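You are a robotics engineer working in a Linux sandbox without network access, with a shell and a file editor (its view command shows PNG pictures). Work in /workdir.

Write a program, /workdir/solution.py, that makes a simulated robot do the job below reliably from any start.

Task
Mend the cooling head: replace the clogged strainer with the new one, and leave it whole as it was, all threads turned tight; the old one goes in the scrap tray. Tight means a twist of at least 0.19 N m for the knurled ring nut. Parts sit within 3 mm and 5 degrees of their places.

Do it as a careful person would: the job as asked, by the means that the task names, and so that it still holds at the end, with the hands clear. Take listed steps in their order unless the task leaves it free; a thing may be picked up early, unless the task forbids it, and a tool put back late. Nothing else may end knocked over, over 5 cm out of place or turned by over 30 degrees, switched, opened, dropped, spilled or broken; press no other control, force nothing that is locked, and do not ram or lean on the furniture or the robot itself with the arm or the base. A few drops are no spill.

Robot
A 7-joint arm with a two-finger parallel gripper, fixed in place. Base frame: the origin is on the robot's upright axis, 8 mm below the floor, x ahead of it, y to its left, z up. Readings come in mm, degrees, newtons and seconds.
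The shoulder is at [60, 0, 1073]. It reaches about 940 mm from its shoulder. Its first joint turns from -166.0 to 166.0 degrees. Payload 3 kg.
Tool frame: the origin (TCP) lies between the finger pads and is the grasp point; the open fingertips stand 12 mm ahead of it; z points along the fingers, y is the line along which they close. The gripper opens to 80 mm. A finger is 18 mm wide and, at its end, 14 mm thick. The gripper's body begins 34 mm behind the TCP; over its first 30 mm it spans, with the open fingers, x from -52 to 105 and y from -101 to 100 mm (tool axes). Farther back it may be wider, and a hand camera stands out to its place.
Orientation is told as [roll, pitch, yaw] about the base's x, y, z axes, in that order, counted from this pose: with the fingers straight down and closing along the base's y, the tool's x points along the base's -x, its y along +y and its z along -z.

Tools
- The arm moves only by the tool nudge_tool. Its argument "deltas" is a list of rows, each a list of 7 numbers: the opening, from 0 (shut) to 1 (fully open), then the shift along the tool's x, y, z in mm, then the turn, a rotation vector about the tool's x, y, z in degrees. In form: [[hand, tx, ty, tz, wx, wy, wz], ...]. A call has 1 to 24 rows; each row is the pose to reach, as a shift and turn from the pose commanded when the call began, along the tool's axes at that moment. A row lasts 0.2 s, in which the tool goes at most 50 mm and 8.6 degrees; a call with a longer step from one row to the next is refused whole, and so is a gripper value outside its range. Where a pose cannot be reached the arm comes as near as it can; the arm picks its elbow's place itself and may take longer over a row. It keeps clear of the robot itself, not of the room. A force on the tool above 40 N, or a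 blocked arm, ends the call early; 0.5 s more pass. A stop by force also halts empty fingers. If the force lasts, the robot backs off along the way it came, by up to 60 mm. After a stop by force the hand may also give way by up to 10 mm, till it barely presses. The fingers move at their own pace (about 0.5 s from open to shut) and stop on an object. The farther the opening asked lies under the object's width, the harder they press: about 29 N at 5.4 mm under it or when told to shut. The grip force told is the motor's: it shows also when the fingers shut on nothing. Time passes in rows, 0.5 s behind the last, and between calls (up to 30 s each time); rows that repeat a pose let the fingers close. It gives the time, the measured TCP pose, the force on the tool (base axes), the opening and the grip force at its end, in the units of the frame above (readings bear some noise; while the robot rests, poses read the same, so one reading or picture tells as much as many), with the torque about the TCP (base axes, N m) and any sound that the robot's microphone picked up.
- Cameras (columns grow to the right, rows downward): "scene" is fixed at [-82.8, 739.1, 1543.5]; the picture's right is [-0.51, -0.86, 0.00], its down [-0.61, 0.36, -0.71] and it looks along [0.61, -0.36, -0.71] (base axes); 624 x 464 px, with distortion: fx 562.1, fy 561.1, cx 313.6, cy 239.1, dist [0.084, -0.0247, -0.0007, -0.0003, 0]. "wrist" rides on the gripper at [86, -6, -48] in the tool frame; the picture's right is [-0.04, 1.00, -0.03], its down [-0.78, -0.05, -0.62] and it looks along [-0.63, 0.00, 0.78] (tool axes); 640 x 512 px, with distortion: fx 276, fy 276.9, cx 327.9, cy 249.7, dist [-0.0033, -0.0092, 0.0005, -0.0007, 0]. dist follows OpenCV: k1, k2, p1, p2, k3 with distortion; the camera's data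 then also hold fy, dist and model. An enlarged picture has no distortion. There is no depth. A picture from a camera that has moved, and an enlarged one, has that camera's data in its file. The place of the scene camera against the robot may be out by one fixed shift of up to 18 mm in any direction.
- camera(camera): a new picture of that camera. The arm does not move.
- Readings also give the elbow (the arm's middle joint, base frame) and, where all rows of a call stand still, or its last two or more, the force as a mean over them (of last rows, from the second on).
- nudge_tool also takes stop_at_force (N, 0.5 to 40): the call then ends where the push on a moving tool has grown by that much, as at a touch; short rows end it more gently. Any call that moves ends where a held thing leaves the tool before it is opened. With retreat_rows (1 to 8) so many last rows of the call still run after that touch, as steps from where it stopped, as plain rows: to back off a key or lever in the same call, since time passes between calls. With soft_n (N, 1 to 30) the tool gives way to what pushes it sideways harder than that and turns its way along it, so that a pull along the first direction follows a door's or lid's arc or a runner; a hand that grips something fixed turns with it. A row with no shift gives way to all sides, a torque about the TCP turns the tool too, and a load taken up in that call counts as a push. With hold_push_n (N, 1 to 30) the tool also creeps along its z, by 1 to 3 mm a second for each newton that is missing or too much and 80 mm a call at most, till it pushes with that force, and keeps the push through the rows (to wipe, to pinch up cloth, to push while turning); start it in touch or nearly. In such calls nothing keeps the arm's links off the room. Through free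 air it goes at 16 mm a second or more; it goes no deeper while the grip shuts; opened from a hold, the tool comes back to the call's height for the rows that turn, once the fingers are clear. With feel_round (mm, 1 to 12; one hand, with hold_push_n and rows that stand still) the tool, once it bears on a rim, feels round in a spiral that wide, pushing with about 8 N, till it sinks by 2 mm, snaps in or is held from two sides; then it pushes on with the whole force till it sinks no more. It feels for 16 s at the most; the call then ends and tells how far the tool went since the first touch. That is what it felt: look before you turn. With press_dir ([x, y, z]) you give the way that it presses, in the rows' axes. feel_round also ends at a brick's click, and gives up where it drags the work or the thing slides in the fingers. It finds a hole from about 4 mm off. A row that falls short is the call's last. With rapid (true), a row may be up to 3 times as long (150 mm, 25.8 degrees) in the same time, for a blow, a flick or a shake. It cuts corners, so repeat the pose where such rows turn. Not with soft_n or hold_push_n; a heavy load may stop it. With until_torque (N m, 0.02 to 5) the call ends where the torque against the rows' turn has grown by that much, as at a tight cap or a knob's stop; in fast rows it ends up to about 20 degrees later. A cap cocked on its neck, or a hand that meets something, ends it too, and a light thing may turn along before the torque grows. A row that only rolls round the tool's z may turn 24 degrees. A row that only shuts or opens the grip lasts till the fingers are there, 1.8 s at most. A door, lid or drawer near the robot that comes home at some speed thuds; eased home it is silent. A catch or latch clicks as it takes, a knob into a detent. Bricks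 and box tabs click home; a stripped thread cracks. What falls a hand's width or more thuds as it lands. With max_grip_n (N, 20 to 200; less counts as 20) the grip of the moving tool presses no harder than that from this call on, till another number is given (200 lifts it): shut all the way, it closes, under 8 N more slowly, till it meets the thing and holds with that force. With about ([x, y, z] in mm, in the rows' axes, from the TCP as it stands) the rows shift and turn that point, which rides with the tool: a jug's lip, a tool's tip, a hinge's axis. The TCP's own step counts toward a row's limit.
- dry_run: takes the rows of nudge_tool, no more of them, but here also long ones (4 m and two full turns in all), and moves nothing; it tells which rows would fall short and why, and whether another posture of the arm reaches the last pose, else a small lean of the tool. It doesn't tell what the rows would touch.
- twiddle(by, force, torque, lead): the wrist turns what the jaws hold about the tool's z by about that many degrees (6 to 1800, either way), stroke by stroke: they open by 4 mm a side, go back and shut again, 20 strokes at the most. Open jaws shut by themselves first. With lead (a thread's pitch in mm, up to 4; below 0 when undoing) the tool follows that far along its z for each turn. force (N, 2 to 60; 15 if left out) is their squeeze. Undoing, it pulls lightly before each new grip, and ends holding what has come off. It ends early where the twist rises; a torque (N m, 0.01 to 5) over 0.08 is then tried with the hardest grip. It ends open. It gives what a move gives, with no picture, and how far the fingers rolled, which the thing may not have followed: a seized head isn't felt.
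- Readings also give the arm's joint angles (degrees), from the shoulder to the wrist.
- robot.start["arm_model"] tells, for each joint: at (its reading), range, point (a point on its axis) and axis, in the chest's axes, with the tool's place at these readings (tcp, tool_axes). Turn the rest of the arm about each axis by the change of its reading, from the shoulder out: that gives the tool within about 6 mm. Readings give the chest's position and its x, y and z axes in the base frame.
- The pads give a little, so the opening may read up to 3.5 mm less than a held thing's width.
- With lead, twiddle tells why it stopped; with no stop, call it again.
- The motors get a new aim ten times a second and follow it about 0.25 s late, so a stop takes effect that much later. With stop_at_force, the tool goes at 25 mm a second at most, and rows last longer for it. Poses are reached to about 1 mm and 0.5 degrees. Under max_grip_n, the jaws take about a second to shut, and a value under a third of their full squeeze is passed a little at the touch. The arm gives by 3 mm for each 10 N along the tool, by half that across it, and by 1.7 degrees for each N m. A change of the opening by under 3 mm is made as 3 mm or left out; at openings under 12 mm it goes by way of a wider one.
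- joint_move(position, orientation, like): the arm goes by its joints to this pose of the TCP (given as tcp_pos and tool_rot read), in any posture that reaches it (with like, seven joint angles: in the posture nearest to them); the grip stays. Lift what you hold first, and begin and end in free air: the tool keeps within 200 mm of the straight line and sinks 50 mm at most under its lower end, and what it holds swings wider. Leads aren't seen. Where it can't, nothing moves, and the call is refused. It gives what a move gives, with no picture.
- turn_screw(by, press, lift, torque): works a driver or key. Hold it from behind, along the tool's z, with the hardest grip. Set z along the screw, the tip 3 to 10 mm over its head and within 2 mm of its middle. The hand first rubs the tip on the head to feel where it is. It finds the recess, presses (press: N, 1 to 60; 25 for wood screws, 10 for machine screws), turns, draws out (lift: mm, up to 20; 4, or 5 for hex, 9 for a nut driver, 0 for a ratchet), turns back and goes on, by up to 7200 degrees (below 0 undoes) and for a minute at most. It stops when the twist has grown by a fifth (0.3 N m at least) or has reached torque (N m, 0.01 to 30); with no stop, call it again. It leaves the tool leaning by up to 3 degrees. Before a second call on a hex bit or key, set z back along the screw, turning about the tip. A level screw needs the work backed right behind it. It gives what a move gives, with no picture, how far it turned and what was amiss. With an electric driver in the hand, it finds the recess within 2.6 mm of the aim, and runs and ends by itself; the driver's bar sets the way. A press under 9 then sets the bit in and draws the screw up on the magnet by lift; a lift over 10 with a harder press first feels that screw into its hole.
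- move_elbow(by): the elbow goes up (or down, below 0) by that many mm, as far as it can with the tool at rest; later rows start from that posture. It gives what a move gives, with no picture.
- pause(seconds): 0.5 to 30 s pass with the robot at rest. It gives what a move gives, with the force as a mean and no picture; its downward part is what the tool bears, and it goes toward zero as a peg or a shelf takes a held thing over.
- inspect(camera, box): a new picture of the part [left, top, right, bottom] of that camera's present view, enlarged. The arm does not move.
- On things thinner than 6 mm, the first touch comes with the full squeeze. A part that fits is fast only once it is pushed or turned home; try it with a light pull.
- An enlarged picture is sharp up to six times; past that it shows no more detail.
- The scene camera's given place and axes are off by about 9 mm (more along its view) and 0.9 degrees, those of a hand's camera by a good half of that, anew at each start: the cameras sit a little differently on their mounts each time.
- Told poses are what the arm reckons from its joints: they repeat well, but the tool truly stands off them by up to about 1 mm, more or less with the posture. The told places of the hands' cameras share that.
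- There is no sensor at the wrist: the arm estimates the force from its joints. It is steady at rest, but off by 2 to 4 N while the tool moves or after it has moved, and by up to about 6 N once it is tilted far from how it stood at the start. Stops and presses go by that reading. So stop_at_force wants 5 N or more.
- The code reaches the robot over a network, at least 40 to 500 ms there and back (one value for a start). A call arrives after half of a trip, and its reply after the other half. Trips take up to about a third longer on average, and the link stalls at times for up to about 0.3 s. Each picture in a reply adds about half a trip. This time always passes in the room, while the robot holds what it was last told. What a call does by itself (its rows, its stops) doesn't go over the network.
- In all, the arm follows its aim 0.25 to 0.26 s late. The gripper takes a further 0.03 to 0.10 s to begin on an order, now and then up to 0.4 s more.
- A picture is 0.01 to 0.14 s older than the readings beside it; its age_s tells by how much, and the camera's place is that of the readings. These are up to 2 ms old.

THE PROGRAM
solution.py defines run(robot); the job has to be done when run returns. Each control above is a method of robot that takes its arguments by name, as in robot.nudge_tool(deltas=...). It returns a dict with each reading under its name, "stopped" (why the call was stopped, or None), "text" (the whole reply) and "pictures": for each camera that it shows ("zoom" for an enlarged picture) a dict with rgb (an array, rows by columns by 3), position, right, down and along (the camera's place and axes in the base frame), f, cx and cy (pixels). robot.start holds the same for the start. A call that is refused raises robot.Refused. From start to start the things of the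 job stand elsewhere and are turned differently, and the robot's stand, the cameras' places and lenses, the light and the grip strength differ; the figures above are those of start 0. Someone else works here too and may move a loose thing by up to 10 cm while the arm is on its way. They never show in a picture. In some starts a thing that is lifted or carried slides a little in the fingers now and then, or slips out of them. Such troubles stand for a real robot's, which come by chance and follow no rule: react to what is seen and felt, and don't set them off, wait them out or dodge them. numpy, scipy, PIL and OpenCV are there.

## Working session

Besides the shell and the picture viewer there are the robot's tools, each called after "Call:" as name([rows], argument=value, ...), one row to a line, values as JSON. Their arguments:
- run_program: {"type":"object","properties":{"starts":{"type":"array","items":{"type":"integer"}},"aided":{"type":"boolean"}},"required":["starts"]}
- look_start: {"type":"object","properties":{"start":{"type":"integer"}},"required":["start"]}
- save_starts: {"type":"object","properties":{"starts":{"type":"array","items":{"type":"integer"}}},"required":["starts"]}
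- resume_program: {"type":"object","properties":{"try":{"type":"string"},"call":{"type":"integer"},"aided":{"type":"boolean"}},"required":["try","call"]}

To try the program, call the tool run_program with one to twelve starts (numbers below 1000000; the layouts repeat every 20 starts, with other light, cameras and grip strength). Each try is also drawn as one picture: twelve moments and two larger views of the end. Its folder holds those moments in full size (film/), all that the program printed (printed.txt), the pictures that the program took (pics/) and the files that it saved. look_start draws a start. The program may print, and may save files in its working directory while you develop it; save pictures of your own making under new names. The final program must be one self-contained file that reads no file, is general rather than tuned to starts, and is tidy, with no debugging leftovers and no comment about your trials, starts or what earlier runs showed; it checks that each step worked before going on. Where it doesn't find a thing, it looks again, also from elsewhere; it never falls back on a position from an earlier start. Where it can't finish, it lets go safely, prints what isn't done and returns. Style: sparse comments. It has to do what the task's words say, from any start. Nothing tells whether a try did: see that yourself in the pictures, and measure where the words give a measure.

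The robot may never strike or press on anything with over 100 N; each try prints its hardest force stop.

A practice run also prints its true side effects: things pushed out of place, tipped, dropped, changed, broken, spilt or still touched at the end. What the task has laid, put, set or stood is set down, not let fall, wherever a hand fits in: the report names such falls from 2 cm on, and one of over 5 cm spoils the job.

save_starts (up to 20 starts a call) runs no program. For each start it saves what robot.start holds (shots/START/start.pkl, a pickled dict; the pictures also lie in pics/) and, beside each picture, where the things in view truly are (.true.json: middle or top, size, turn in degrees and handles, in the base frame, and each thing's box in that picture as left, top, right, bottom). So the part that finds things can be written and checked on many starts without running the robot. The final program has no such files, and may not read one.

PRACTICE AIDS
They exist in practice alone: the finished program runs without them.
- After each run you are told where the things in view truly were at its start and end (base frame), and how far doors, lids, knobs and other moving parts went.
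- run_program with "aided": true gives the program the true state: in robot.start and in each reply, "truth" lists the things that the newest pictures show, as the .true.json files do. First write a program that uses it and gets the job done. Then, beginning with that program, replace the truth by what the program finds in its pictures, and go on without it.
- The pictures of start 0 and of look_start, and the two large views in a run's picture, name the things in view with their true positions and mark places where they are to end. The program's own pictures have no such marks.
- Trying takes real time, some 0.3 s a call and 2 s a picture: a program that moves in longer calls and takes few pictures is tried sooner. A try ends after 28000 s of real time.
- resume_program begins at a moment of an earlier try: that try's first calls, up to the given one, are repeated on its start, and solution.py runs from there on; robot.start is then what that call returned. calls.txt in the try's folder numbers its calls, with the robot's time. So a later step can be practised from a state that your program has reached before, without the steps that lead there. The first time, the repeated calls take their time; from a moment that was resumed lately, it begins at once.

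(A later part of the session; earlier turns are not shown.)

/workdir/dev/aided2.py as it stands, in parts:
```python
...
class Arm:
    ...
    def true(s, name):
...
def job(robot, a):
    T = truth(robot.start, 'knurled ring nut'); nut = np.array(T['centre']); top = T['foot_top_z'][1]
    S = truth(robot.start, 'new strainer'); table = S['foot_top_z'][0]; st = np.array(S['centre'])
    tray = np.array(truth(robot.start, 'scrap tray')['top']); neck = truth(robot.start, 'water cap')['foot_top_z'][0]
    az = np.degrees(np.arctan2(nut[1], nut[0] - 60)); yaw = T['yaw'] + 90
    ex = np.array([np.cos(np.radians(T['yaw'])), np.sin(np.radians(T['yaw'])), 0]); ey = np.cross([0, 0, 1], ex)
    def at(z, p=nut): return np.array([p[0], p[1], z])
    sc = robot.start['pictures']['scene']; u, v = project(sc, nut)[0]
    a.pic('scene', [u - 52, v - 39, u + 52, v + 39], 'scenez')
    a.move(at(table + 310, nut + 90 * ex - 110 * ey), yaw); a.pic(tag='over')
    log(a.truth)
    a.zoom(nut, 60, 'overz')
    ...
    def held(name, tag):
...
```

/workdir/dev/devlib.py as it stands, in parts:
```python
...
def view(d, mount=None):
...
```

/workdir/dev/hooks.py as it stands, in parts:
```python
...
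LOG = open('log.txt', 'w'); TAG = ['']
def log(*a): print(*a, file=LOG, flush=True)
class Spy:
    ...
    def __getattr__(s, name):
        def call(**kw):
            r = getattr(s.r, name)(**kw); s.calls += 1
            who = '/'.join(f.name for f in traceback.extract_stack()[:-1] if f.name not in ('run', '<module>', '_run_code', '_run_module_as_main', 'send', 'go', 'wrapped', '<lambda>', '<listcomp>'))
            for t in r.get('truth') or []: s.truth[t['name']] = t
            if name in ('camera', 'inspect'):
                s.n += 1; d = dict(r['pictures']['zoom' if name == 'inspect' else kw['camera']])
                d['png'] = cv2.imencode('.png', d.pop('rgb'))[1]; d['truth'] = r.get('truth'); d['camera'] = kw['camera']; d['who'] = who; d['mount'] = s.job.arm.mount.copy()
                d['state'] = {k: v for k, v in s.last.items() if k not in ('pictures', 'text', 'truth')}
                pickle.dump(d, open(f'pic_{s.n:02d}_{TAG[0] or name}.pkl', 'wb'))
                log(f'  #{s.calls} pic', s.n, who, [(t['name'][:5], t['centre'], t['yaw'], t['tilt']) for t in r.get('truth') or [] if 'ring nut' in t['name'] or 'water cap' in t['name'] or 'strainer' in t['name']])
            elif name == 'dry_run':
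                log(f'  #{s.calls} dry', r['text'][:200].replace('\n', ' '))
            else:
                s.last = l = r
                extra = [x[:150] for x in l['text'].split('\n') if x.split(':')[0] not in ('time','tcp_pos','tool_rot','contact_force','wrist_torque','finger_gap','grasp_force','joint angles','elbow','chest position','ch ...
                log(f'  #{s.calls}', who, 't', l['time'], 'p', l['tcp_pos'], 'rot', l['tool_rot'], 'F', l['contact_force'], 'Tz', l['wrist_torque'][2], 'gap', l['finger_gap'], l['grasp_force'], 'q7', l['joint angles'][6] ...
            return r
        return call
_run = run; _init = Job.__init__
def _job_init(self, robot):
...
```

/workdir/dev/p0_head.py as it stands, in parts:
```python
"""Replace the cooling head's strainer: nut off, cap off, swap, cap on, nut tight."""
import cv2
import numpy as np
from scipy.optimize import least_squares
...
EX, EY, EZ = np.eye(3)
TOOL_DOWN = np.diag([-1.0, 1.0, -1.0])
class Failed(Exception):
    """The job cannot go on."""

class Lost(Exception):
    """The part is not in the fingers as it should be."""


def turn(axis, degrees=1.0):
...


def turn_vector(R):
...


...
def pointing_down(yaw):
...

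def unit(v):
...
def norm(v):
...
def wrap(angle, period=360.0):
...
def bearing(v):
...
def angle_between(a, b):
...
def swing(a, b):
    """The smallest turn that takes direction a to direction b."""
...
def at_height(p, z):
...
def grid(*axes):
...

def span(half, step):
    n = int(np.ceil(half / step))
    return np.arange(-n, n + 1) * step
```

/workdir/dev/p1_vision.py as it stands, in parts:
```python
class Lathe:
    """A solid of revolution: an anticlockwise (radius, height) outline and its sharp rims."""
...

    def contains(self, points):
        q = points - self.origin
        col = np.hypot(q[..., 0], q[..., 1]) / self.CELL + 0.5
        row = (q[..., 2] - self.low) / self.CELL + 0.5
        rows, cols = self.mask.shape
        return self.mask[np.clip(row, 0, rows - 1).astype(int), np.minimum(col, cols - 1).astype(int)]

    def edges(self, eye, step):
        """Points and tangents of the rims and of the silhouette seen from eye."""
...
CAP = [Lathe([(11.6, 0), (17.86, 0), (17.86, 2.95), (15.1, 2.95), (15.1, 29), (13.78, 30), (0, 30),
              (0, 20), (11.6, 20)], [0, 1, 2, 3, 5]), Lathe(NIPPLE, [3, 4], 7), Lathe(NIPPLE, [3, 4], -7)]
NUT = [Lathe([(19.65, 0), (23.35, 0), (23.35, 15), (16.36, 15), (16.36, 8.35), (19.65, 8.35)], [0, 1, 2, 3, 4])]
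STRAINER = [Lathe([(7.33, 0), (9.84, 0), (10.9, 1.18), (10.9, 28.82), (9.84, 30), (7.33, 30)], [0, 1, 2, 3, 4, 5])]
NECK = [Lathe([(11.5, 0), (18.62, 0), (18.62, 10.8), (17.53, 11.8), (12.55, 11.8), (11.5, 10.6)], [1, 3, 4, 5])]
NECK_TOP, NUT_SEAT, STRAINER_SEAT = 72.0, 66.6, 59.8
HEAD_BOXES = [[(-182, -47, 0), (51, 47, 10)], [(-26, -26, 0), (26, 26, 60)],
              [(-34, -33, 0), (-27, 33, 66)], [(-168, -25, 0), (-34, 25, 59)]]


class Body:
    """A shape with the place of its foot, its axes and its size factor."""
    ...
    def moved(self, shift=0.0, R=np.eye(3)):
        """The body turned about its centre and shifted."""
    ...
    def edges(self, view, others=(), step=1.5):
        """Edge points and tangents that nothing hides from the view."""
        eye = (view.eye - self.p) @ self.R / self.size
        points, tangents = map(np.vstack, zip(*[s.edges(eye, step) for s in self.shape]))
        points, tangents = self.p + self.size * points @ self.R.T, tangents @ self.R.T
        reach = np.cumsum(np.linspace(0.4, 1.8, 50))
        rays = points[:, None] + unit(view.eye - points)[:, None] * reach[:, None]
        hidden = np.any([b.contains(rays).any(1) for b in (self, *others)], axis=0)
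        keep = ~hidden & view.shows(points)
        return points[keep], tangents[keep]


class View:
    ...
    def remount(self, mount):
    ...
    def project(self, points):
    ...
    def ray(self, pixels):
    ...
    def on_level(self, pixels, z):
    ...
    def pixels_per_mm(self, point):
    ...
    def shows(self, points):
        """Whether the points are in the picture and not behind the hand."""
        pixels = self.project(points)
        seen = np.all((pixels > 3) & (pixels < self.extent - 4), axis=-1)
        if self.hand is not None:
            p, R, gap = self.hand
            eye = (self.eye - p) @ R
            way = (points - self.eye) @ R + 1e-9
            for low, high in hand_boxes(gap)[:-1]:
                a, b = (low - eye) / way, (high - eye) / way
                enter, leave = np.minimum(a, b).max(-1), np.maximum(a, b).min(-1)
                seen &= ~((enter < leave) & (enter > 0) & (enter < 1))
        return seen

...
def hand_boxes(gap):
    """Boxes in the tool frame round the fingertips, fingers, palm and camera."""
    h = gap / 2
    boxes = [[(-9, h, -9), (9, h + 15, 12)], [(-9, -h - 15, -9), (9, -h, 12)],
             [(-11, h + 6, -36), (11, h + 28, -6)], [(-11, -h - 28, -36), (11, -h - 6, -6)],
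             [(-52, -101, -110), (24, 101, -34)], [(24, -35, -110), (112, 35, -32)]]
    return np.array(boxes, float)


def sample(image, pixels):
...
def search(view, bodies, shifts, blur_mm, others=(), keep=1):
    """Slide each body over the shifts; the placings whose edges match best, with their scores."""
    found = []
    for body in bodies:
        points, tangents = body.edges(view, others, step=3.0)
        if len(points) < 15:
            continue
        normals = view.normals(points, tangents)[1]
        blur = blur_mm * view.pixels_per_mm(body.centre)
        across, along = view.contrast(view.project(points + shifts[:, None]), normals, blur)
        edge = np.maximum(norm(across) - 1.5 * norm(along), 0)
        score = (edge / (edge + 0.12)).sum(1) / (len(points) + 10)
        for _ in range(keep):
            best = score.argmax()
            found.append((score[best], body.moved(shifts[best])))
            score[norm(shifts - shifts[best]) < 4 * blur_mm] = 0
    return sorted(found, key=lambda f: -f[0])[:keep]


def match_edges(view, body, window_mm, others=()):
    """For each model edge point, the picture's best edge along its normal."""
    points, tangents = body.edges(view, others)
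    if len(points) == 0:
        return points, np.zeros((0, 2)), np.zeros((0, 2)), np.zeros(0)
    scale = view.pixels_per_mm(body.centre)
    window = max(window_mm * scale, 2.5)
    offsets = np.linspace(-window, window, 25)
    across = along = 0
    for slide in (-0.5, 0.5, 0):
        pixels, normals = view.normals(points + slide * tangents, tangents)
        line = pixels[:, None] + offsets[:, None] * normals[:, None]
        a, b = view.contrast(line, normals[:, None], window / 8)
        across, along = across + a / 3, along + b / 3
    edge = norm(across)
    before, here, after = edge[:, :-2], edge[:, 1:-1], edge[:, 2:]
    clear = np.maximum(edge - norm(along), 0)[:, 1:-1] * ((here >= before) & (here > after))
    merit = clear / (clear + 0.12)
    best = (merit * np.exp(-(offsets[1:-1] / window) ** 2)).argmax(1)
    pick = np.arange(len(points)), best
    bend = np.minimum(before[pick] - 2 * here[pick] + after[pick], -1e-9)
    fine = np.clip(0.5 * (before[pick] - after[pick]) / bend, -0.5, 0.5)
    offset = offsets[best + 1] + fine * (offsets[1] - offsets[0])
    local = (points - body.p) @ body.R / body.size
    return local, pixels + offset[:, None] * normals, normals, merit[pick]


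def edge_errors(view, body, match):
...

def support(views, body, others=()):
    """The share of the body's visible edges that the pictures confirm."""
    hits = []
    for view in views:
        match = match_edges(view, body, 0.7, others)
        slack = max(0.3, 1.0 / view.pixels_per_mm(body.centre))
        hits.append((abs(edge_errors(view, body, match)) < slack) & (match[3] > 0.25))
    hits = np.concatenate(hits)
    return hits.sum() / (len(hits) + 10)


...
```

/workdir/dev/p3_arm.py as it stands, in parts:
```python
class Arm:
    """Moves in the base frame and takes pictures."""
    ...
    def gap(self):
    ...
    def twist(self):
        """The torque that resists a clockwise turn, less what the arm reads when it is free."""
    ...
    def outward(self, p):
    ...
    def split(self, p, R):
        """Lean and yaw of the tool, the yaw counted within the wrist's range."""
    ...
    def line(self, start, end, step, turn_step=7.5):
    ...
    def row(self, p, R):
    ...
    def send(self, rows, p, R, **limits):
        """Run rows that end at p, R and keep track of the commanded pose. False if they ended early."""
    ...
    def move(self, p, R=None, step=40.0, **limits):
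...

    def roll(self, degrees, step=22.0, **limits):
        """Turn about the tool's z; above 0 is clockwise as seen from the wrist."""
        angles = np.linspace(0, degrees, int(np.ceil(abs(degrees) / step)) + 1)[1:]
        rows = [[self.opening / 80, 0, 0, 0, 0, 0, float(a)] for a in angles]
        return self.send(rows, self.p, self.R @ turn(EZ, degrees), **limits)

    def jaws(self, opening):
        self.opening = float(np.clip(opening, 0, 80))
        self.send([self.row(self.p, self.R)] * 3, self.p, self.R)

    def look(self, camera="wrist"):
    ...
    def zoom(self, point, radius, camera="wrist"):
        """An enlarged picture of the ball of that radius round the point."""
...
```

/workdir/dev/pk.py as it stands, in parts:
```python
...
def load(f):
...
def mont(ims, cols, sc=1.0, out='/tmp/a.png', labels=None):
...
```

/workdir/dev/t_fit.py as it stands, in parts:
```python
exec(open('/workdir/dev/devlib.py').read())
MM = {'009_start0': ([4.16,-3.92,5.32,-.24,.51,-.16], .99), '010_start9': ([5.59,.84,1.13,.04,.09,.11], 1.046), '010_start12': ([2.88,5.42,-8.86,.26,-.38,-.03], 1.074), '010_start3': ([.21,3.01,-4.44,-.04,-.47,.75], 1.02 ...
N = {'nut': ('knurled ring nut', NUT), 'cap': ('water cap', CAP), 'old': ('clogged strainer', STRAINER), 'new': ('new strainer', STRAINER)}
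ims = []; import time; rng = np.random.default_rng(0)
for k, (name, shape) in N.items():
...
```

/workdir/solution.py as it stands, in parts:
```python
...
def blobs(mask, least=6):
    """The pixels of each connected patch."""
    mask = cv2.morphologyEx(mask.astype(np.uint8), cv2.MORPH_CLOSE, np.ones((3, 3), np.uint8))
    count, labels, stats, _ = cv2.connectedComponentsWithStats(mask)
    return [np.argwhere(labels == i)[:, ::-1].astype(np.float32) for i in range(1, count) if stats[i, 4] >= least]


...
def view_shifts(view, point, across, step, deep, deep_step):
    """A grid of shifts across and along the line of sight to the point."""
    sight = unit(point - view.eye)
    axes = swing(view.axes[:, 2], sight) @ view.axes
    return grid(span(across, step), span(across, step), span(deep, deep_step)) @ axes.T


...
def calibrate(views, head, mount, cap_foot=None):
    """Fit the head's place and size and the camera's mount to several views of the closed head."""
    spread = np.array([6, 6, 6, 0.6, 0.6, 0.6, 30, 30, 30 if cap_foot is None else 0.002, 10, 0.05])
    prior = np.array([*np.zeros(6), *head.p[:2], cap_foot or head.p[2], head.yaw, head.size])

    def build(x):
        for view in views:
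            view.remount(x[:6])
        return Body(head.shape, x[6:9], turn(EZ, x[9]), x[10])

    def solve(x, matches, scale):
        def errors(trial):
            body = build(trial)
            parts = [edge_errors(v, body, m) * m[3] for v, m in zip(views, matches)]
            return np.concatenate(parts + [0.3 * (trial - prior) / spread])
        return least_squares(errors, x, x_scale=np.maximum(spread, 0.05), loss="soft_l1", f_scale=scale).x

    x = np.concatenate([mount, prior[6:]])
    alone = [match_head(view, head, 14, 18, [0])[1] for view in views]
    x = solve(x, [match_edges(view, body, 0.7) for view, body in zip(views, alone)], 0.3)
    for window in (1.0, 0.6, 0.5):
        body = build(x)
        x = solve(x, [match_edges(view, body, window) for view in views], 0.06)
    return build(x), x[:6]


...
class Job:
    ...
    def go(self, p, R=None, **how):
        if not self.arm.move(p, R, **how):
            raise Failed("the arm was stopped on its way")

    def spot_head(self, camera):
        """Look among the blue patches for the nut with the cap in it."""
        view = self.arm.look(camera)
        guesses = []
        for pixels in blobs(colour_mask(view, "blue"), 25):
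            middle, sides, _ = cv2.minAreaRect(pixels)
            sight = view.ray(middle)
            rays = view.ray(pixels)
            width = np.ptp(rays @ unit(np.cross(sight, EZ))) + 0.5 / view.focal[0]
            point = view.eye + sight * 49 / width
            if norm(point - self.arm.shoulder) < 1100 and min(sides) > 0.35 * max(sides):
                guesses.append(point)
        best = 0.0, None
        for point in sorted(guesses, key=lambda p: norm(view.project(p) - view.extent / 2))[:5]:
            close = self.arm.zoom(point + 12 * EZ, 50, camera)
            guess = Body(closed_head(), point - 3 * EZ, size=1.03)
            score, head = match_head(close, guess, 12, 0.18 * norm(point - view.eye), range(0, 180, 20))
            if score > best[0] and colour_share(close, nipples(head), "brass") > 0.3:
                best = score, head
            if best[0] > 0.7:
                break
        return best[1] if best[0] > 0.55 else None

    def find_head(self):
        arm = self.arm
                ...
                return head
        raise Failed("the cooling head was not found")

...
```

View /tmp/a.png

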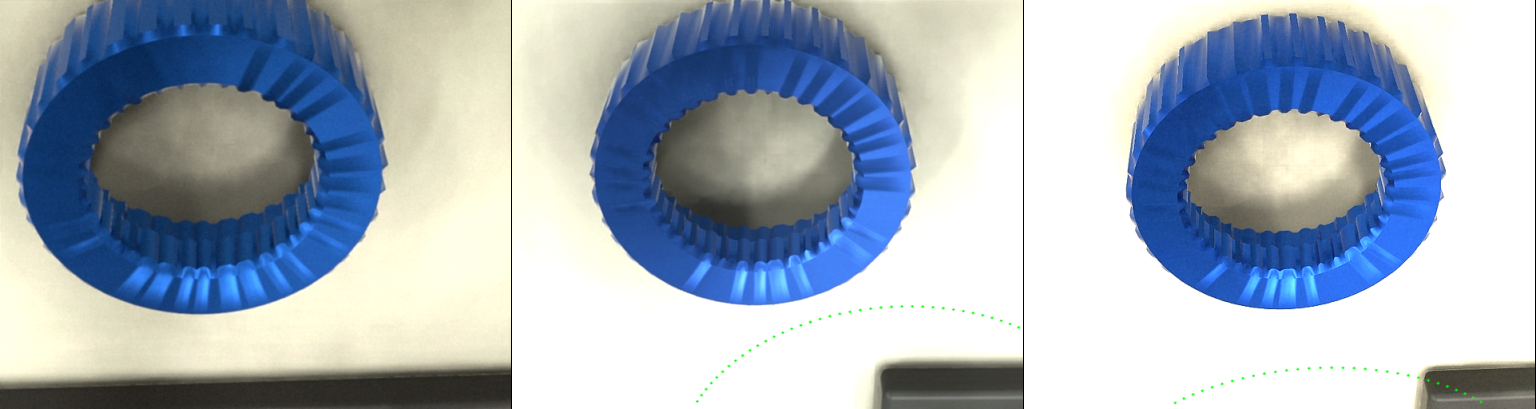

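```bash
cd /workdir; cat > /tmp/t.py <<'E'
exec(open('/workdir/dev/t_fit.py').read().split('ims = []')[0])
out = np.array([(19.65, 0), (23.3, 0), (24, 0.9), (24, 14.1), (23.3, 15), (16.36, 15), (16.36, 8), (19.65, 8)]); rims = [0, 2, 4, 5]
sets = []
for run, (M, s) in list(MM.items())[1:]:
    ds = [load(f) for f in sorted(glob.glob(f'/workdir/runs/{run}/pic_*_nutaround.pkl')) + sorted(glob.glob(f'/workdir/runs/{run}/pic_*_nuttable.pkl'))[:1]]
    t = true(ds[0], 'knurled ring nut'); sets.append([[view(d, M) for d in ds], np.array(t['centre']) - 7.5 * s * EZ, s, 5])
    for f in sorted(glob.glob(f'/workdir/runs/{run}/pic_*_nuthand.pkl')):
        d = load(f); t = true(d, 'knurled ring nut'); sets.append([[view(d, M)], np.array(t['centre']) - 7.5 * s * EZ, s, 0.4])
P0 = np.array([s[1] for s in sets]); P = P0.copy()
for w in (1.6, 1.2, 1, .8, .7):
    sh = [Lathe(out, rims)]
    ms = [[match_edges(v, Body(sh, p, size=s), w) for v in vs] for (vs, _, s, _), p in zip(sets, P)]
    def err(x):
        E = [0.15 * x[:9]]
        for k, (vs, _, s, sd) in enumerate(sets):
            p = P[k] + x[9 + 3 * k:12 + 3 * k]; b = Body(sh, p, size=s); E.append(0.2 * (p - P0[k]) / sd)
            for v, (loc, px, n, m) in zip(vs, ms[k]):
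                loc = loc.copy(); r = norm(loc[:, :2]); rad = unit(loc * [1, 1, 0]); z = loc[:, 2].copy()
                for i, j in enumerate(rims):
                    on = (abs(r - out[j, 0]) < .01) & (abs(z - out[j, 1]) < .01); loc[on] += rad[on] * x[2 * i] + EZ * x[2 * i + 1]
                on = (z > 1.6) & (z < 13.5) & (r > 22); loc[on] += rad[on] * x[8]
                E.append(edge_errors(v, b, (loc, px, n, m)) * m)
        return np.concatenate(E)
    x = least_squares(err, np.zeros(9 + P.size), loss='soft_l1', f_scale=0.2).x
    out[rims] += x[:8].reshape(-1, 2); P += x[9:].reshape(-1, 3); out[1] = out[2] - [.7, .9]
    print(out[rims].ravel(), x[8])
print(P - P0); print([round(support(vs, Body([Lathe(out, rims)], p, size=s)), 2) for (vs, _, s, _), p in zip(sets, P)])
E
python3 /tmp/t.py
```

```text
[18.76 -0.2  23.85 -0.61 23.34 13.91 16.17 13.93] 0.057975401111386216
[18.5   0.5  23.81 -0.37 23.32 14.42 16.25 14.48] 0.14028662331734876
[18.46  0.63 23.81 -0.3  23.32 14.51 16.29 14.56] 0.15197584810695933
[18.46  0.69 23.82 -0.25 23.32 14.57 16.31 14.61] 0.14225722334526122
[18.46  0.71 23.85 -0.21 23.32 14.59 16.32 14.62] 0.12618418440875104
[[-0.39  0.18  0.49]
 [ 0.46  0.57  0.45]
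 [ 0.22 -0.31  0.13]
 [-0.25  0.26  0.95]
 [-0.49 -0.27 -0.46]
 [ 0.91 -0.1   0.05]
 [ 0.09 -0.53  0.48]
 [-0.18 -0.48 -0.28]
 [ 0.8   0.15  0.66]
 [-0.01 -0.13  0.41]
 [ 0.59  0.13  0.65]
 [-0.7   0.37  0.37]]
[0.76, 0.85, 0.88, 0.85, 0.85, 0.81, 0.83, 0.81, 0.85, 0.89, 0.89, 0.85]
```

```bash
cd /workdir; python3 - <<'E'
import re
p='dev/p1_vision.py'; s=open(p).read()
a=s.index("NUT = ["); b=s.index("STRAINER = [")
s=s[:a]+"""NUT = [Lathe([(18.5, 1.05), (19.5, 0), (23.3, 0), (24, 0.4), (24, 14.2), (23.32, 15), (16.32, 15), (16.32, 8),
              (18.5, 8)], [0, 3, 5, 6])]
"""+s[b:]
s=s.replace("""        keep = ~hidden & view.shows(points)
        return points[keep], tangents[keep]""","""        keep = np.flatnonzero(~hidden & view.shows(points))
        cells = view.project(points[keep]) // (0.7 * step * view.pixels_per_mm(self.centre))
        keep = keep[np.unique(cells @ [1, 4096], return_index=True)[1]]
        return points[keep], tangents[keep]""")
s=s.replace('''    def contains(self, points):
        local = (points - self.p)''','''    def carried(self, start, end):
        """The body moved along with a tool that goes from one pose to another."""
        R = end[1] @ start[1].T
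        return Body(self.shape, end[0] + R @ (self.p - start[0]), R @ self.R, self.size)

    def rims(self):
        return self.p + self.size * np.vstack([s.edges(1e3 * EZ, 5)[0] for s in self.shape]) @ self.R.T

    def bottom(self):
        return self.rims()[:, 2].min()

    def contains(self, points):
        local = (points - self.p)''')
open(p,'w').write(s)
E
python3 dev/t_fit.py | grep -v "cap "
```

```text
0.3s nut table 0 d(tool) [ 0.27  0.47 -0.87] foot in tool [ 1.11  0.89 77.55] axis [-0.16 -0.55] yaw 0.3 sup 0.88
0.3s nut table 9 d(tool) [ 0.58  0.27 -0.29] foot in tool [ 0.27 -0.18 78.15] axis [-0.23  0.17] yaw 5.1 sup 0.82
0.3s nut table 12 d(tool) [ 0.27 -0.39  1.26] foot in tool [ 0.29  0.46 80.31] axis [-0.09 -0.13] yaw 0.2 sup 0.82
0.3s nut table 3 d(tool) [-0.45  0.21 -0.2 ] foot in tool [-0.5   1.25 79.26] axis [-0.23 -0.13] yaw -0.0 sup 0.83
0.4s nut hand 0 d(tool) [-0.13 -0.96 -0.21] foot in tool [ 0.77 -0.12 17.52] axis [-0.01 -0.49] yaw -0.7 sup 0.86
0.4s nut hand 9 d(tool) [ 0.11 -0.33 -0.64] foot in tool [-0.84  0.13 17.7 ] axis [-0.2   0.16] yaw 0.1 sup 0.86
0.2s nut hand 12 d(tool) [0.33 0.52 0.63] foot in tool [ 0.46  0.05 18.48] axis [-0.27 -0.01] yaw 0.1 sup 0.82
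0.4s nut hand 3 d(tool) [-0.13 -0.17 -0.35] foot in tool [-0.64 -0.01 17.9 ] axis [-0.47  0.25] yaw 0.1 sup 0.91
0.2s old table 0 d(tool) [ 0.68  0.8  -0.5 ] foot in tool [ 1.7  -0.6  87.65] axis [ 0.05 -0.13] yaw 0.1 sup 0.88
0.2s old table 9 d(tool) [-0.33  0.64  0.27] foot in tool [ 0.14 -0.22 87.66] axis [ 0.1  -0.14] yaw -0.5 sup 0.89
0.2s old table 12 d(tool) [ 0.24 -0.14 -0.73] foot in tool [-0.97 -0.46 88.18] axis [ 0.19 -0.02] yaw -1.9 sup 0.84
0.2s old table 3 d(tool) [ 0.54 -0.03 -0.27] foot in tool [ 1.5  -0.39 86.44] axis [ 0.11 -0.09] yaw 1.8 sup 0.89
0.2s old hand 0 d(tool) [ 0.66  0.1  -0.71] foot in tool [ 1.03 -0.01 27.74] axis [ 0.3  -0.18] yaw 0.5 sup 0.93
0.4s old hand 9 d(tool) [-0.39  0.34 -0.05] foot in tool [ 0.22 -0.08 29.34] axis [-0.16 -0.14] yaw -0.0 sup 0.91
0.6s old hand 12 d(tool) [-9.47 -1.06 -2.47] foot in tool [-2.24  0.36 25.11] axis [-26.48  -1.31] yaw -2.5 sup 0.61
0.5s old hand 3 d(tool) [-5.74  0.   -4.57] foot in tool [ 0.24  0.31 23.29] axis [-22.72  -0.11] yaw -0.2 sup 0.80
1.1s new table 0 d(tool) [ 2.57  0.18 -3.39] foot in tool [ 2.28 -1.06 85.26] axis [-0.11 -0.08] yaw -10.9 sup 0.68
0.2s new table 9 d(tool) [ 0.42  0.43 -0.48] foot in tool [ 0.58  0.94 88.41] axis [ 0.17 -0.15] yaw -1.5 sup 0.92
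0.2s new table 12 d(tool) [ 0.63 -0.37  1.12] foot in tool [ 0.86 -0.26 89.73] axis [-0.23 -0.18] yaw 1.1 sup 0.92
0.2s new table 3 d(tool) [ 0.27 -0.44 -0.73] foot in tool [ 0.95 -0.89 87.19] axis [0.12 0.48] yaw 4.8 sup 0.87
0.3s new hand 0 d(tool) [ 0.34 -0.12 -0.7 ] foot in tool [-0.51 -0.35 28.05] axis [-0.07  0.39] yaw -0.1 sup 0.90
0.3s new hand 9 d(tool) [ 0.26  0.53 -0.17] foot in tool [-0.13  0.13 28.32] axis [-0.14 -0.14] yaw -0.1 sup 0.86
0.2s new hand 12 d(tool) [-0.62 -0.29  0.08] foot in tool [ 0.39 -0.09 28.89] axis [-0.39  0.26] yaw -0.0 sup 0.86
0.2s new hand 3 d(tool) [ 0.02  0.07 -0.67] foot in tool [ 0.27 -0.18 27.74] axis [-0.06  0.31] yaw -0.1 sup 0.85
```

```bash
cd /workdir; python3 - <<'E'
p='dev/p0_head.py'; s=open(p).read()
s=s.replace('''class Lost(Exception):
    """The part is not in the fingers as it should be."""''','''class Retry(Exception):
    """A step went wrong in a way that a fresh look and another try may mend."""''')
s=s.replace("import cv2\n","import heapq\n\nimport cv2\n")
s=s.replace('''def span(half, step):''','''def best(scored):
    return max(scored, key=lambda item: item[0])


def span(half, step):''')
open(p,'w').write(s)
p='dev/p1_vision.py'; s=open(p).read()
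s=s.replace("[(-52, -101, -110), (24, 101, -34)], [(24, -35, -110), (112, 35, -32)]]","[(-52, -101, -110), (24, 101, -34)], [(-58, -58, -300), (58, 58, -110)],\n             [(24, -35, -110), (112, 35, -32)]]")
s=s.replace("fingers, palm and camera","fingers, palm, wrist and camera").replace("hand_boxes(gap)[:-1]","hand_boxes(gap)[:-2]")
s=s.replace("""            best = score.argmax()
            found.append((score[best], body.moved(shifts[best])))
            score[norm(shifts - shifts[best]) < 4 * blur_mm] = 0""","""            top = score.argmax()
            found.append((score[top], body.moved(shifts[top])))
            score[norm(shifts - shifts[top]) < 4 * blur_mm] = 0""")
s=s.replace("    best = (merit *","    top = (merit *").replace("np.arange(len(points)), best","np.arange(len(points)), top").replace("offsets[best + 1]","offsets[top + 1]")
open(p,'w').write(s)
E
cat > dev/p2_colour.py <<'E'


# Hue range in degrees, least saturation, most brightness against the bench.
COLOURS = {"blue": (190, 255, 0.45, 9), "brass": (24, 66, 0.36, 9), "red": (325, 382, 0.45, 9),
           "green": (55, 170, 0.1, 0.6)}


def colour_mask(view, colour, stricter=0.0):
    rgb = cv2.GaussianBlur(view.rgb.astype(np.float32), (0, 0), 1.0) + 1
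    few = rgb[::4, ::4].reshape(-1, 3)
    greyness = few.min(1) / few.max(1)
    few = few[greyness >= min(0.72, np.quantile(greyness, 0.9))]
    white = np.median(few[few.sum(1) >= np.quantile(few.sum(1), 0.6)], axis=0)
    hue, saturation, value = cv2.split(cv2.cvtColor(rgb / white, cv2.COLOR_RGB2HSV))
    low, high, least, most = COLOURS[colour]
    return ((hue - low) % 360 < high - low) & (saturation > least + stricter) & (value < most) & (value > 0.06)


def blobs(mask, least):
    """The pixels of each connected patch."""
    mask = cv2.morphologyEx(mask.astype(np.uint8), cv2.MORPH_CLOSE, np.ones((3, 3), np.uint8))
    count, labels, stats, _ = cv2.connectedComponentsWithStats(mask)
    return [np.argwhere(labels == i)[:, ::-1].astype(np.float32) for i in range(1, count) if stats[i, 4] >= least]


def colour_share(view, body, colour):
    """How much of the body's outline is filled with the colour."""
    inside = np.zeros(view.rgb.shape[:2], np.uint8)
    cv2.fillConvexPoly(inside, cv2.convexHull(view.project(body.rims()).astype(np.int32)), 1)
    return colour_mask(view, colour)[inside > 0].sum() / (inside.sum() + 1)


def colour_spots(view, colour, z):
    """Middle and area of the patches of a colour, taken to lie at height z."""
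    spots = []
    for stricter in (0.0, 0.17):
        for pixels in blobs(colour_mask(view, colour, stricter), 5):
            point = view.on_level(pixels.mean(0), z)
            if view.shows(point):
                spots.append((point, len(pixels) / view.pixels_per_mm(point) ** 2))
    return spots


def view_shifts(view, point, across, step, deep, deep_step):
    """A grid of shifts across and along the line of sight to the point."""
    axes = swing(view.axes[:, 2], point - view.eye) @ view.axes
    return grid(span(across, step), span(across, step), span(deep, deep_step)) @ axes.T


def attitudes(shape):
    """Three lists of ways that a part may rest: standing, lying and leaning."""
    def tilted(tilts, spin_step):
        spins = range(0, 180, spin_step) if shape is CAP else [0]
        return [turn(EZ, heading) @ turn(EY, tilt) @ turn(EZ, spin) for tilt in tilts for spin in spins
                for heading in np.linspace(0, 360, int(1.1 + 29 * np.sin(np.radians(tilt))), endpoint=False)]

    if shape is NUT:
        return tilted([0, 180], 0), tilted([15, 30, 90, 150, 165], 0), tilted([45, 60, 75, 105, 120, 135], 0)
    return tilted([0], 15), tilted([96 if shape is CAP else 90], 36), tilted([15, 30, 45, 60, 75, 112], 45)


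def match_level(view, guess, others):
    """The best supported pose at the same height and lean as the guess, with its support."""
    spins = span(24, 12) if guess.shape is CAP else [0]
    guesses = [guess.moved(R=turn(guess.axis, a)) for a in spins]
    found = [(0.0, guess)]
    for _, rough in search(view, guesses, grid(span(16, 1), span(16, 1), [0]), 0.6, others, keep=2):
        for _, start in search(view, [rough], grid(span(2.4, 0.3), span(2.4, 0.3), [0]), 0.2, others, keep=2):
            body = fit(view, lambda x: start.moved([*x[:2], 0], turn(start.axis, x[2])), [2, 2, 5], others)
            found.append((support(view, body, others), body))
    return best(found)


def match_part(view, guesses, deep, others):
    """The best supported pose near any of the guesses, with its support."""
    centre = guesses[0].centre
    distance = norm(centre - view.eye)
    coarse = view_shifts(view, centre, 15, 1.25, deep, 0.04 * distance)
    fine = view_shifts(view, centre, 2, 0.4, 0.045 * distance, 0.015 * distance)
    found = [(0.0, guesses[0])]
    for _, rough in search(view, guesses, coarse, 0.8, others, keep=6):
        leans = [rough.moved(R=turn(rough.R @ w)) for w in grid(span(5, 5), span(5, 5), [0])]
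        for _, start in search(view, leans, fine, 0.25, others, keep=2):
            body = fit(view, lambda x: start.moved(x[:3], turn(x[3:])), [10] * 6, others)
            found.append((support(view, body, others), body))
        if best(found)[0] > SURE:
            break
    return best(found)


def match_held(view, guess):
    """The pose of a part in the fingers, where it can slide along the pads and swing between them."""
    R = view.hand[1]
    coarse, fine = (grid(span(reach, step), [0], span(reach, step)) @ R.T for reach, step in ((12, 1), (2.4, 0.3)))
    swings = [guess.moved(R=turn(R[:, 1], a)) for a in span(30, 6)]
    found = [(0.0, guess)]
    for rough in [guess] + [body for _, body in search(view, swings, coarse, 0.6, keep=5)]:
        for _, start in search(view, [rough.moved(R=turn(R[:, 1], a)) for a in span(4, 2)], fine, 0.2, keep=3):
            body = fit(view, lambda x: start.moved(R @ x[:3], turn(R @ x[3:])), [2, 0.5, 2, 1, 4, 5])
            found.append((support(view, body), body))
        if best(found)[0] > SURE:
            break
    return best(found)


def match_head(view, guess, across, deep, spins):
    shifts = view_shifts(view, guess.centre, across, 1.25, deep, max(deep / 6, 3))
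    for _, start in search(view, [guess.moved(R=turn(EZ, a)) for a in spins], shifts, 0.8):
        body = fit(view, lambda x: start.moved(x[:3], turn(EZ, x[3])), [deep] * 3 + [10], windows=(1.6, 1, 0.7, 0.5))
        return support(view, body), body
    return 0.0, guess


def calibrate(views, head):
    """Fit the head's place and size and the camera's mount to several views of the closed head."""
    spread = np.array([6, 6, 6, 0.6, 0.6, 0.6, 30, 30, 30, 10, 0.05])
    prior = np.array([*np.zeros(6), *head.p, head.yaw, head.size])

    def build(x):
        for view in views:
            view.remount(x[:6])
        return Body(head.shape, x[6:9], turn(EZ, x[9]), x[10])

    def solve(x, matches, scale):
        def errors(trial):
            body = build(trial)
            parts = [edge_errors(v, body, m) * m[3] for v, m in zip(views, matches)]
            return np.concatenate(parts + [0.3 * (trial - prior) / spread])
        return least_squares(errors, x, x_scale=spread, loss="soft_l1", f_scale=scale).x

    alone = [match_head(view, head, 22, 24, [0])[1] for view in views]
    x = solve(prior, [match_edges(view, body, 0.7) for view, body in zip(views, alone)], 0.3)
    for window in (1.0, 0.6, 0.5):
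        body = build(x)
        x = solve(x, [match_edges(view, body, window) for view in views], 0.06)
    return build(x), x[:6]


def raised_points(views, bench):
    """Points on the edges of the tall things on the bench, from matching the views level by level."""
    first = views[0]
    rays = first.ray(np.dstack(np.meshgrid(*map(np.arange, first.extent))))
    rays /= np.minimum(rays[..., 2:], -1e-3)
    tones = [np.log(view.rgb.astype(np.float32).mean(2) + 25) for view in views]
    detail = [cv2.GaussianBlur(tone, (0, 0), 1.0) - cv2.GaussianBlur(tone, (0, 0), 3.0) for tone in tones]
    heights = np.arange(-24, 330, 4.0)
    misfits = []
    for height in heights:
        points = first.eye + rays * (bench + height - first.eye[2])
        squares = [(sample(d, view.project(points)) - detail[0]) ** 2 for view, d in zip(views[1:], detail[1:])]
        misfits.append(cv2.blur(np.mean(squares, axis=0), (7, 7)))
    misfits = np.array(misfits)
    least, height = misfits.min(0), heights[misfits.argmin(0)]
    sure = (least < 0.25 * cv2.blur(detail[0] ** 2, (7, 7))) & (misfits[heights < 12].min(0) > 3 * least)
    sure &= (abs(detail[0]) > 0.008) & (height > 44)
    points = first.eye + rays[sure] * (bench + height[sure, None] - first.eye[2])
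    cells, counts = np.unique(np.round(points[first.shows(points)] / 8), axis=0, return_counts=True)
    return 8 * cells[counts >= 3]


def plain_cells(views, cells, limit):
    """Which cells of a map of the bench show no edge."""
    plans = [sample(cv2.GaussianBlur(view.rgb, (0, 0), 0.8), view.project(cells)) for view in views]
    tone = cv2.GaussianBlur(np.log(np.median(plans, axis=0) + 25), (0, 0), 1.0)
    edges = np.hypot(*np.gradient(tone, axis=(0, 1))).max(2) > limit
    _, labels, stats, _ = cv2.connectedComponentsWithStats(edges.astype(np.uint8))
    return ~edges | (stats[labels, 4] < 12)
E
python3 - <<'E'
p='/workdir/dev/p1_vision.py'; s=open(p).read()
a=s.index("def support(")
s=s[:a]+'''def support(view, body, others=()):
    """The share of the body's visible edges that the picture confirms."""
    match = match_edges(view, body, 0.7, others)
    slack = max(0.3, 1.0 / view.pixels_per_mm(body.centre))
    hits = (abs(edge_errors(view, body, match)) < slack) & (match[3] > 0.25)
    return hits.sum() / (len(hits) + 10)


def fit(view, build, spread, others=(), windows=(0.9, 0.6, 0.45)):
    """Adjust the parameters of build() until the body's edges lie on the picture's edges."""
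    spread = np.array(spread, float)
    x = np.zeros(len(spread))
    for window in windows:
        match = match_edges(view, build(x), window, others)

        def errors(trial):
            return np.concatenate([edge_errors(view, build(trial), match) * match[3], 0.1 * trial / spread])

        x = least_squares(errors, x, x_scale=spread, loss="cauchy", f_scale=window / 7, max_nfev=20).x
    return build(x)
'''
s=s.replace('''HEAD_BOXES =''','''CLOSED_HEAD = CAP + [Lathe(NUT[0].outline + [0, NUT_SEAT - NECK_TOP], NUT[0].rims)]
HEAD_BOXES =''')
s=s.replace('''(-34, 25, 59)]]
''','''(-34, 25, 59)]]
SURE, LIKELY = 0.78, 0.58
''')
open(p,'w').write(s)
p='/workdir/dev/p3_arm.py'; s=open(p).read()
s=s.replace('''    def roll(self''','''    def reaches(self, p, R):
        poses = self.line((self.p, self.R), (p, R), 200, 60)
        return "would fall short" not in self.robot.dry_run(deltas=[self.row(*pose) for pose in poses])

    def roll(self''')
s=s.replace('''        self.send([self.row(self.p, self.R)] * 3, self.p, self.R)''','''        self.send([self.row(self.p, self.R)] * 4, self.p, self.R)''')
open(p,'w').write(s)
E
cat > dev/p4_job.py <<'E'


class Tray:
    RIM, FLOOR = 28.0, 3.5

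    def __init__(self, centre, yaw, half):
        self.centre, self.R, self.half = centre, turn(EZ, yaw), half

    @classmethod
    def find(cls, view, bench, near):
        """The tray-sized red rectangle that is nearest to the point."""
        trays = []
        for stricter in (0.0, 0.12):
            for pixels in blobs(colour_mask(view, "red", stricter), 300):
                outline = view.on_level(cv2.convexHull(pixels)[:, 0], bench + 0.7 * cls.RIM)[:, :2].astype(np.float32)
                centre, sides, yaw = cv2.minAreaRect(outline)
                if 72 < min(sides) and max(sides) < 160 and cv2.contourArea(outline) > 0.82 * np.prod(sides):
                    trays.append(cls(at_height(centre, bench), yaw, np.array(sides) / 2 - 2))
        return min((t for t in trays if norm(t.centre - near) < 450), key=lambda t: norm(t.centre - near), default=None)

    def margin(self, point):
        """How far inside the rim the point is."""
        return (self.half - abs((point - self.centre) @ self.R)[..., :2]).min(-1)

    def rim(self):
        square = grid(span(1, 0.125), span(1, 0.125), [0.5, 1])
        return self.centre + square[abs(square[:, :2]).max(1) == 1] * [*self.half, self.RIM] @ self.R.T


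class Site:
    """The fixed head, the bench round it and the room that they leave for the hand."""

    CELL, HALF = 2.0, 340.0

    def __init__(self, head, views, outward):
        self.neck, self.size, self.cap_yaw = head.p, head.size, head.yaw
        self.bench = head.p[2] - NECK_TOP * self.size
        self.origin = at_height(head.p, self.bench)
        self.facing = outward + wrap(head.yaw + 90 - outward, 180)
        self.socket = Body(NECK, head.p - NECK[0].outline[:, 1].max() * self.size * EZ, size=self.size)

        # The nipples stand in line with the tube, and the dark plate shows on which side that is.
        plate = grid(range(-160, -70, 10), [-38, 38], [10]) * self.size
        self.R = min((head.R, turn(EZ, 180) @ head.R),
                     key=lambda R: sample(views[0].rgb, views[0].project(self.origin + plate @ R.T)[None]).mean())
        solid = [grid(*(np.linspace(a, b, int((b - a) / 9) + 2) for a, b in zip(*box))) for box in HEAD_BOXES]
        raised = raised_points(views, self.bench)
        raised = raised[(norm(raised - self.origin) < 600) & ~self.over_head(raised, 30)]
        self.fixed = np.vstack([self.origin + self.size * np.vstack(solid) @ self.R.T, self.socket.rims(), raised])

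        steps = span(self.HALF, self.CELL)
        self.cells = self.origin + grid(steps, steps, [0]).reshape(len(steps), len(steps), 3)
        plain = plain_cells(views, self.cells, 0.018) & views[0].shows(self.cells) & ~self.over_head(self.cells, 0)
        labels = cv2.connectedComponents(cv2.erode(plain.astype(np.uint8), np.ones((3, 3))), connectivity=4)[1]
        beside_plate = labels[self.over_head(self.cells, 45) & (labels > 0)]
        self.free = labels == np.bincount(beside_plate, minlength=2)[1:].argmax() + 1

    def over_head(self, points, margin):
        local = ((points - self.origin) @ self.R)[..., :2]
        low, high = self.size * np.array(HEAD_BOXES[0])[:, :2]
        return np.all((local > low - margin) & (local < high + margin), axis=-1)

    def seat(self, part):
        return Body(part.shape, self.origin + part.seat * self.size * EZ, turn(EZ, self.cap_yaw), self.size)

    def room(self, points):
        """The distance from each point to the nearest thing on the bench, or to its edge."""
        room = cv2.distanceTransform(np.pad(self.free.astype(np.uint8), 1), cv2.DIST_L2, 5)[1:-1, 1:-1]
        cells = ((points - self.origin)[:, 1::-1] + self.HALF) / self.CELL
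        return self.CELL * sample(room, cells[None])[0]

    def look_again(self, view, spot):
        """Strike from the free bench what has come near the spot. True if there is nothing."""
        new = self.free & ~plain_cells([view], self.cells, 0.05) & (norm(self.cells - spot) < 62)
        new &= view.shows(self.cells) & (cv2.erode(self.free.astype(np.uint8), np.ones((9, 9))) > 0)
        self.free &= ~new
        return new.sum() < 12


def clearance(points, p, R, opening, lift):
    """The hand's least distance from the points on a straight way down to p, R."""
    boxes = hand_boxes(opening)
    points = points[norm((points - p)[:, :2]) < 160 + 300 * norm(R[:2, 2])]
    local = ((points - p - np.arange(0, lift + 25, 25)[:, None, None] * EZ) @ R).reshape(-1, 1, 3)
    return np.maximum(boxes[:, 0] - local, local - boxes[:, 1]).max(-1).min(initial=100)


def lowest(boxes, R):
    """How far below the TCP these boxes of the hand reach."""
    return -np.minimum(boxes[:, 0] * R[2], boxes[:, 1] * R[2]).sum(1).min()


class Part:
    """A loose part. hold is the TCP's height over its foot, mark and area tell of its coloured patch."""

    def __init__(self, name, shape, colour, seat, hold, width, mark, area):
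        self.name, self.shape, self.colour, self.seat = name, shape, colour, seat
        self.hold, self.width, self.mark, self.area = hold, width, mark, area
        self.body = None


class Job:
    HOVER = 60.0
    STROKE, PITCH = 240.0, 1.0
    # Shift from the head (outward, left, up from the bench) and outward lean of the hand.
    LOOKOUTS = [((-200, 0, 430), 18), ((0, -130, 370), 0), ((0, 130, 370), 0),
                ((-150, -300, 430), 18), ((-150, 300, 430), 18)]

    def __init__(self, robot):
        self.arm = Arm(robot)
        self.nut = Part("ring nut", NUT, "blue", NUT_SEAT, hold=18, width=47.5, mark=8, area=1400)
        self.cap = Part("cap", CAP, "brass", NECK_TOP, hold=26, width=30.2, mark=37, area=120)
        self.old = Part("clogged strainer", STRAINER, "green", STRAINER_SEAT, hold=28, width=21.8, mark=15, area=550)
        self.new = Part("new strainer", STRAINER, "brass", STRAINER_SEAT, hold=28, width=21.8, mark=15, area=650)
        self.parts = [self.nut, self.cap, self.old, self.new]
        self.site = self.tray = self.held = self.held_at = None

    # Moving

    def go(self, p, R=None, **how):
        arrived = self.arm.move(p, R, **how)
        self.check_hold()
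        if not arrived:
            raise Retry("the arm was stopped on its way")

    def touch_down(self, p, force):
        """Sink slowly to p. True if something was met on the way."""
        met = not self.arm.move(p, step=1.5, stop_at_force=force)
        self.check_hold()
        return met

    def check_hold(self):
        if self.held and self.arm.gap() < self.held.width * self.site.size - 6:
            self.arm.jaws(0)
            if self.arm.gap() < 5:
                part, self.held = self.held, None
                fallen = part.body.carried(self.held_at, self.arm.pose())
                part.body = fallen.moved((self.site.bench - fallen.bottom()) * EZ)
                if self.on_neck(part):
                    part.body = self.site.seat(part)
                raise Retry(f"the {part.name} slipped out of the fingers")

    def cruise(self):
        """A height at which the hand and what it holds pass over the head."""
        tops = [part.body.rims()[:, 2].max() for part in self.parts if part.body and part is not self.held]
        return max(tops + [self.site.neck[2]]) + 46

    def travel(self, p, R):
        """Go up, across and down; wide turns and climbs are made over the neck, where there is room."""
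        arm, cruise = self.arm, self.cruise()
        if norm((p - arm.p)[:2]) < 15 and norm(turn_vector(arm.R.T @ R)) < 12:
            stations = [(at_height(arm.p, max(p[2], arm.p[2])), arm.R)]
        else:
            start, end = max(arm.p[2], cruise), max(p[2], cruise)
            stations = [(at_height(arm.p, start), arm.R), (at_height(p, end), R)]
            if abs(arm.split(p, R)[1] - arm.split(arm.p, arm.R)[1]) > 50 or abs(end - start) > 90:
                stations[1:1] = [(at_height(self.site.neck, start), arm.R), (at_height(self.site.neck, end), R)]
        for q, axes in stations:
            if norm(q - arm.p) > 4 or norm(turn_vector(arm.R.T @ axes)) > 3:
                self.go(q, axes, step=25 if self.held else 40)
        if norm(p - arm.p) > 0.5 or norm(turn_vector(arm.R.T @ R)) > 0.5:
            self.go(p, R, step=20)

    def choose(self, options, part):
        """The cheapest of the (cost, p, R) that the arm reaches with the hand clear of all but the part."""
        arm, site, opening = self.arm, self.site, self.opening(part)
        others = [other.body.rims() for other in self.parts if other.body and other is not part]
        points = np.vstack([site.fixed, self.tray.rim(), *others])
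        cruise, tries = self.cruise(), 0
        queue = [(cost + 0.5 * max(norm(p - 210 * R[:, 2] - arm.shoulder) - 760, 0), i, False)
                 for i, (cost, p, R) in enumerate(options)]
        heapq.heapify(queue)
        while queue and tries < 30:
            cost, i, rated = heapq.heappop(queue)
            _, p, R = options[i]
            if rated:
                tries += 1
                if arm.reaches(p, R):
                    return p, R
            elif p[2] - lowest(hand_boxes(opening)[2:], R) > site.bench + 5:
                room = clearance(points, p, R, opening, max(cruise - p[2], self.HOVER))
                if room > 0 and abs(arm.split(p, R)[1] - arm.outward(p) - 45) < 148:
                    heapq.heappush(queue, (cost + 3 * max(14 - room, 0), i, True))
        return None

    def turn_cost(self, yaw):
        now = self.arm.split(self.arm.p, self.arm.R)[1]
        return 0.12 * abs(wrap(yaw - self.site.facing)) + 0.04 * abs(wrap(yaw - now))

    def lookout(self, origin, shift, lean):
        yaw = self.arm.outward(origin)
        return origin + turn(EZ, yaw) @ shift, pointing_down(yaw) @ turn(EY, -lean)

    # Getting to know the place

    def spot_head(self, camera):
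        """Look among the blue patches for the nut with the cap in it."""
        view = self.arm.look(camera)
        guesses = []
        for pixels in blobs(colour_mask(view, "blue"), 25):
            middle, sides, _ = cv2.minAreaRect(pixels)
            sight = view.ray(middle)
            width = np.ptp(view.ray(pixels) @ unit(np.cross(sight, EZ))) + 0.5 / view.focal[0]
            point = view.eye + sight * 49 / width
            if norm(point - self.arm.shoulder) < 1100 and min(sides) > 0.35 * max(sides):
                guesses.append(point)
        found = [(LIKELY, None)]
        for point in sorted(guesses, key=lambda p: norm(view.project(p) - view.extent / 2))[:5]:
            close = self.arm.zoom(point + 12 * EZ, 50, camera)
            guess = Body(CLOSED_HEAD, point - 3 * EZ, size=1.03)
            score, head = match_head(close, guess, 12, 0.18 * norm(point - view.eye), range(0, 180, 20))
            if colour_share(close, Body(CAP[1:], head.p, head.R, head.size), "brass") > 0.15:
                found.append((score, head))
            if best(found)[0] > 0.7:
                break
        return best(found)[1]

    def find_head(self):
        arm = self.arm
        height = arm.robot.start["tcp_pos"][2]
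        for sweep in (0, 45, -45, 90, -90, 20, -20):
            head = self.spot_head("scene")
            if head:
                yaw = arm.outward(head.p)
                self.go(at_height(head.p - 130 * turn(EZ, yaw) @ EX, height), pointing_down(yaw))
                head = self.spot_head("wrist")
            if not head:
                self.go(at_height(arm.shoulder + 480 * turn(EZ, sweep) @ EX, height), pointing_down(sweep))
                head = self.spot_head("wrist")
            if head:
                return head
        raise Failed("the cooling head was not found")

    def feel_nut(self, head, doubt):
        """How much higher the nut's top is than the head's model has it, by a touch with the fingertips."""
        top = head.p + (12.1 + (NUT_SEAT + 15 - NECK_TOP) * head.size) * EZ
        self.go(top + 50 * EZ, pointing_down(self.arm.outward(top)))
        self.arm.jaws(37 * head.size)
        self.go(top + doubt * EZ, stop_at_force=10)
        if not self.touch_down(top - doubt * EZ, 7):
            raise Retry("the nut was not felt where it was seen")
        rise = self.arm.pose()[0][2] - top[2]
        self.go(top + 55 * EZ, step=20)
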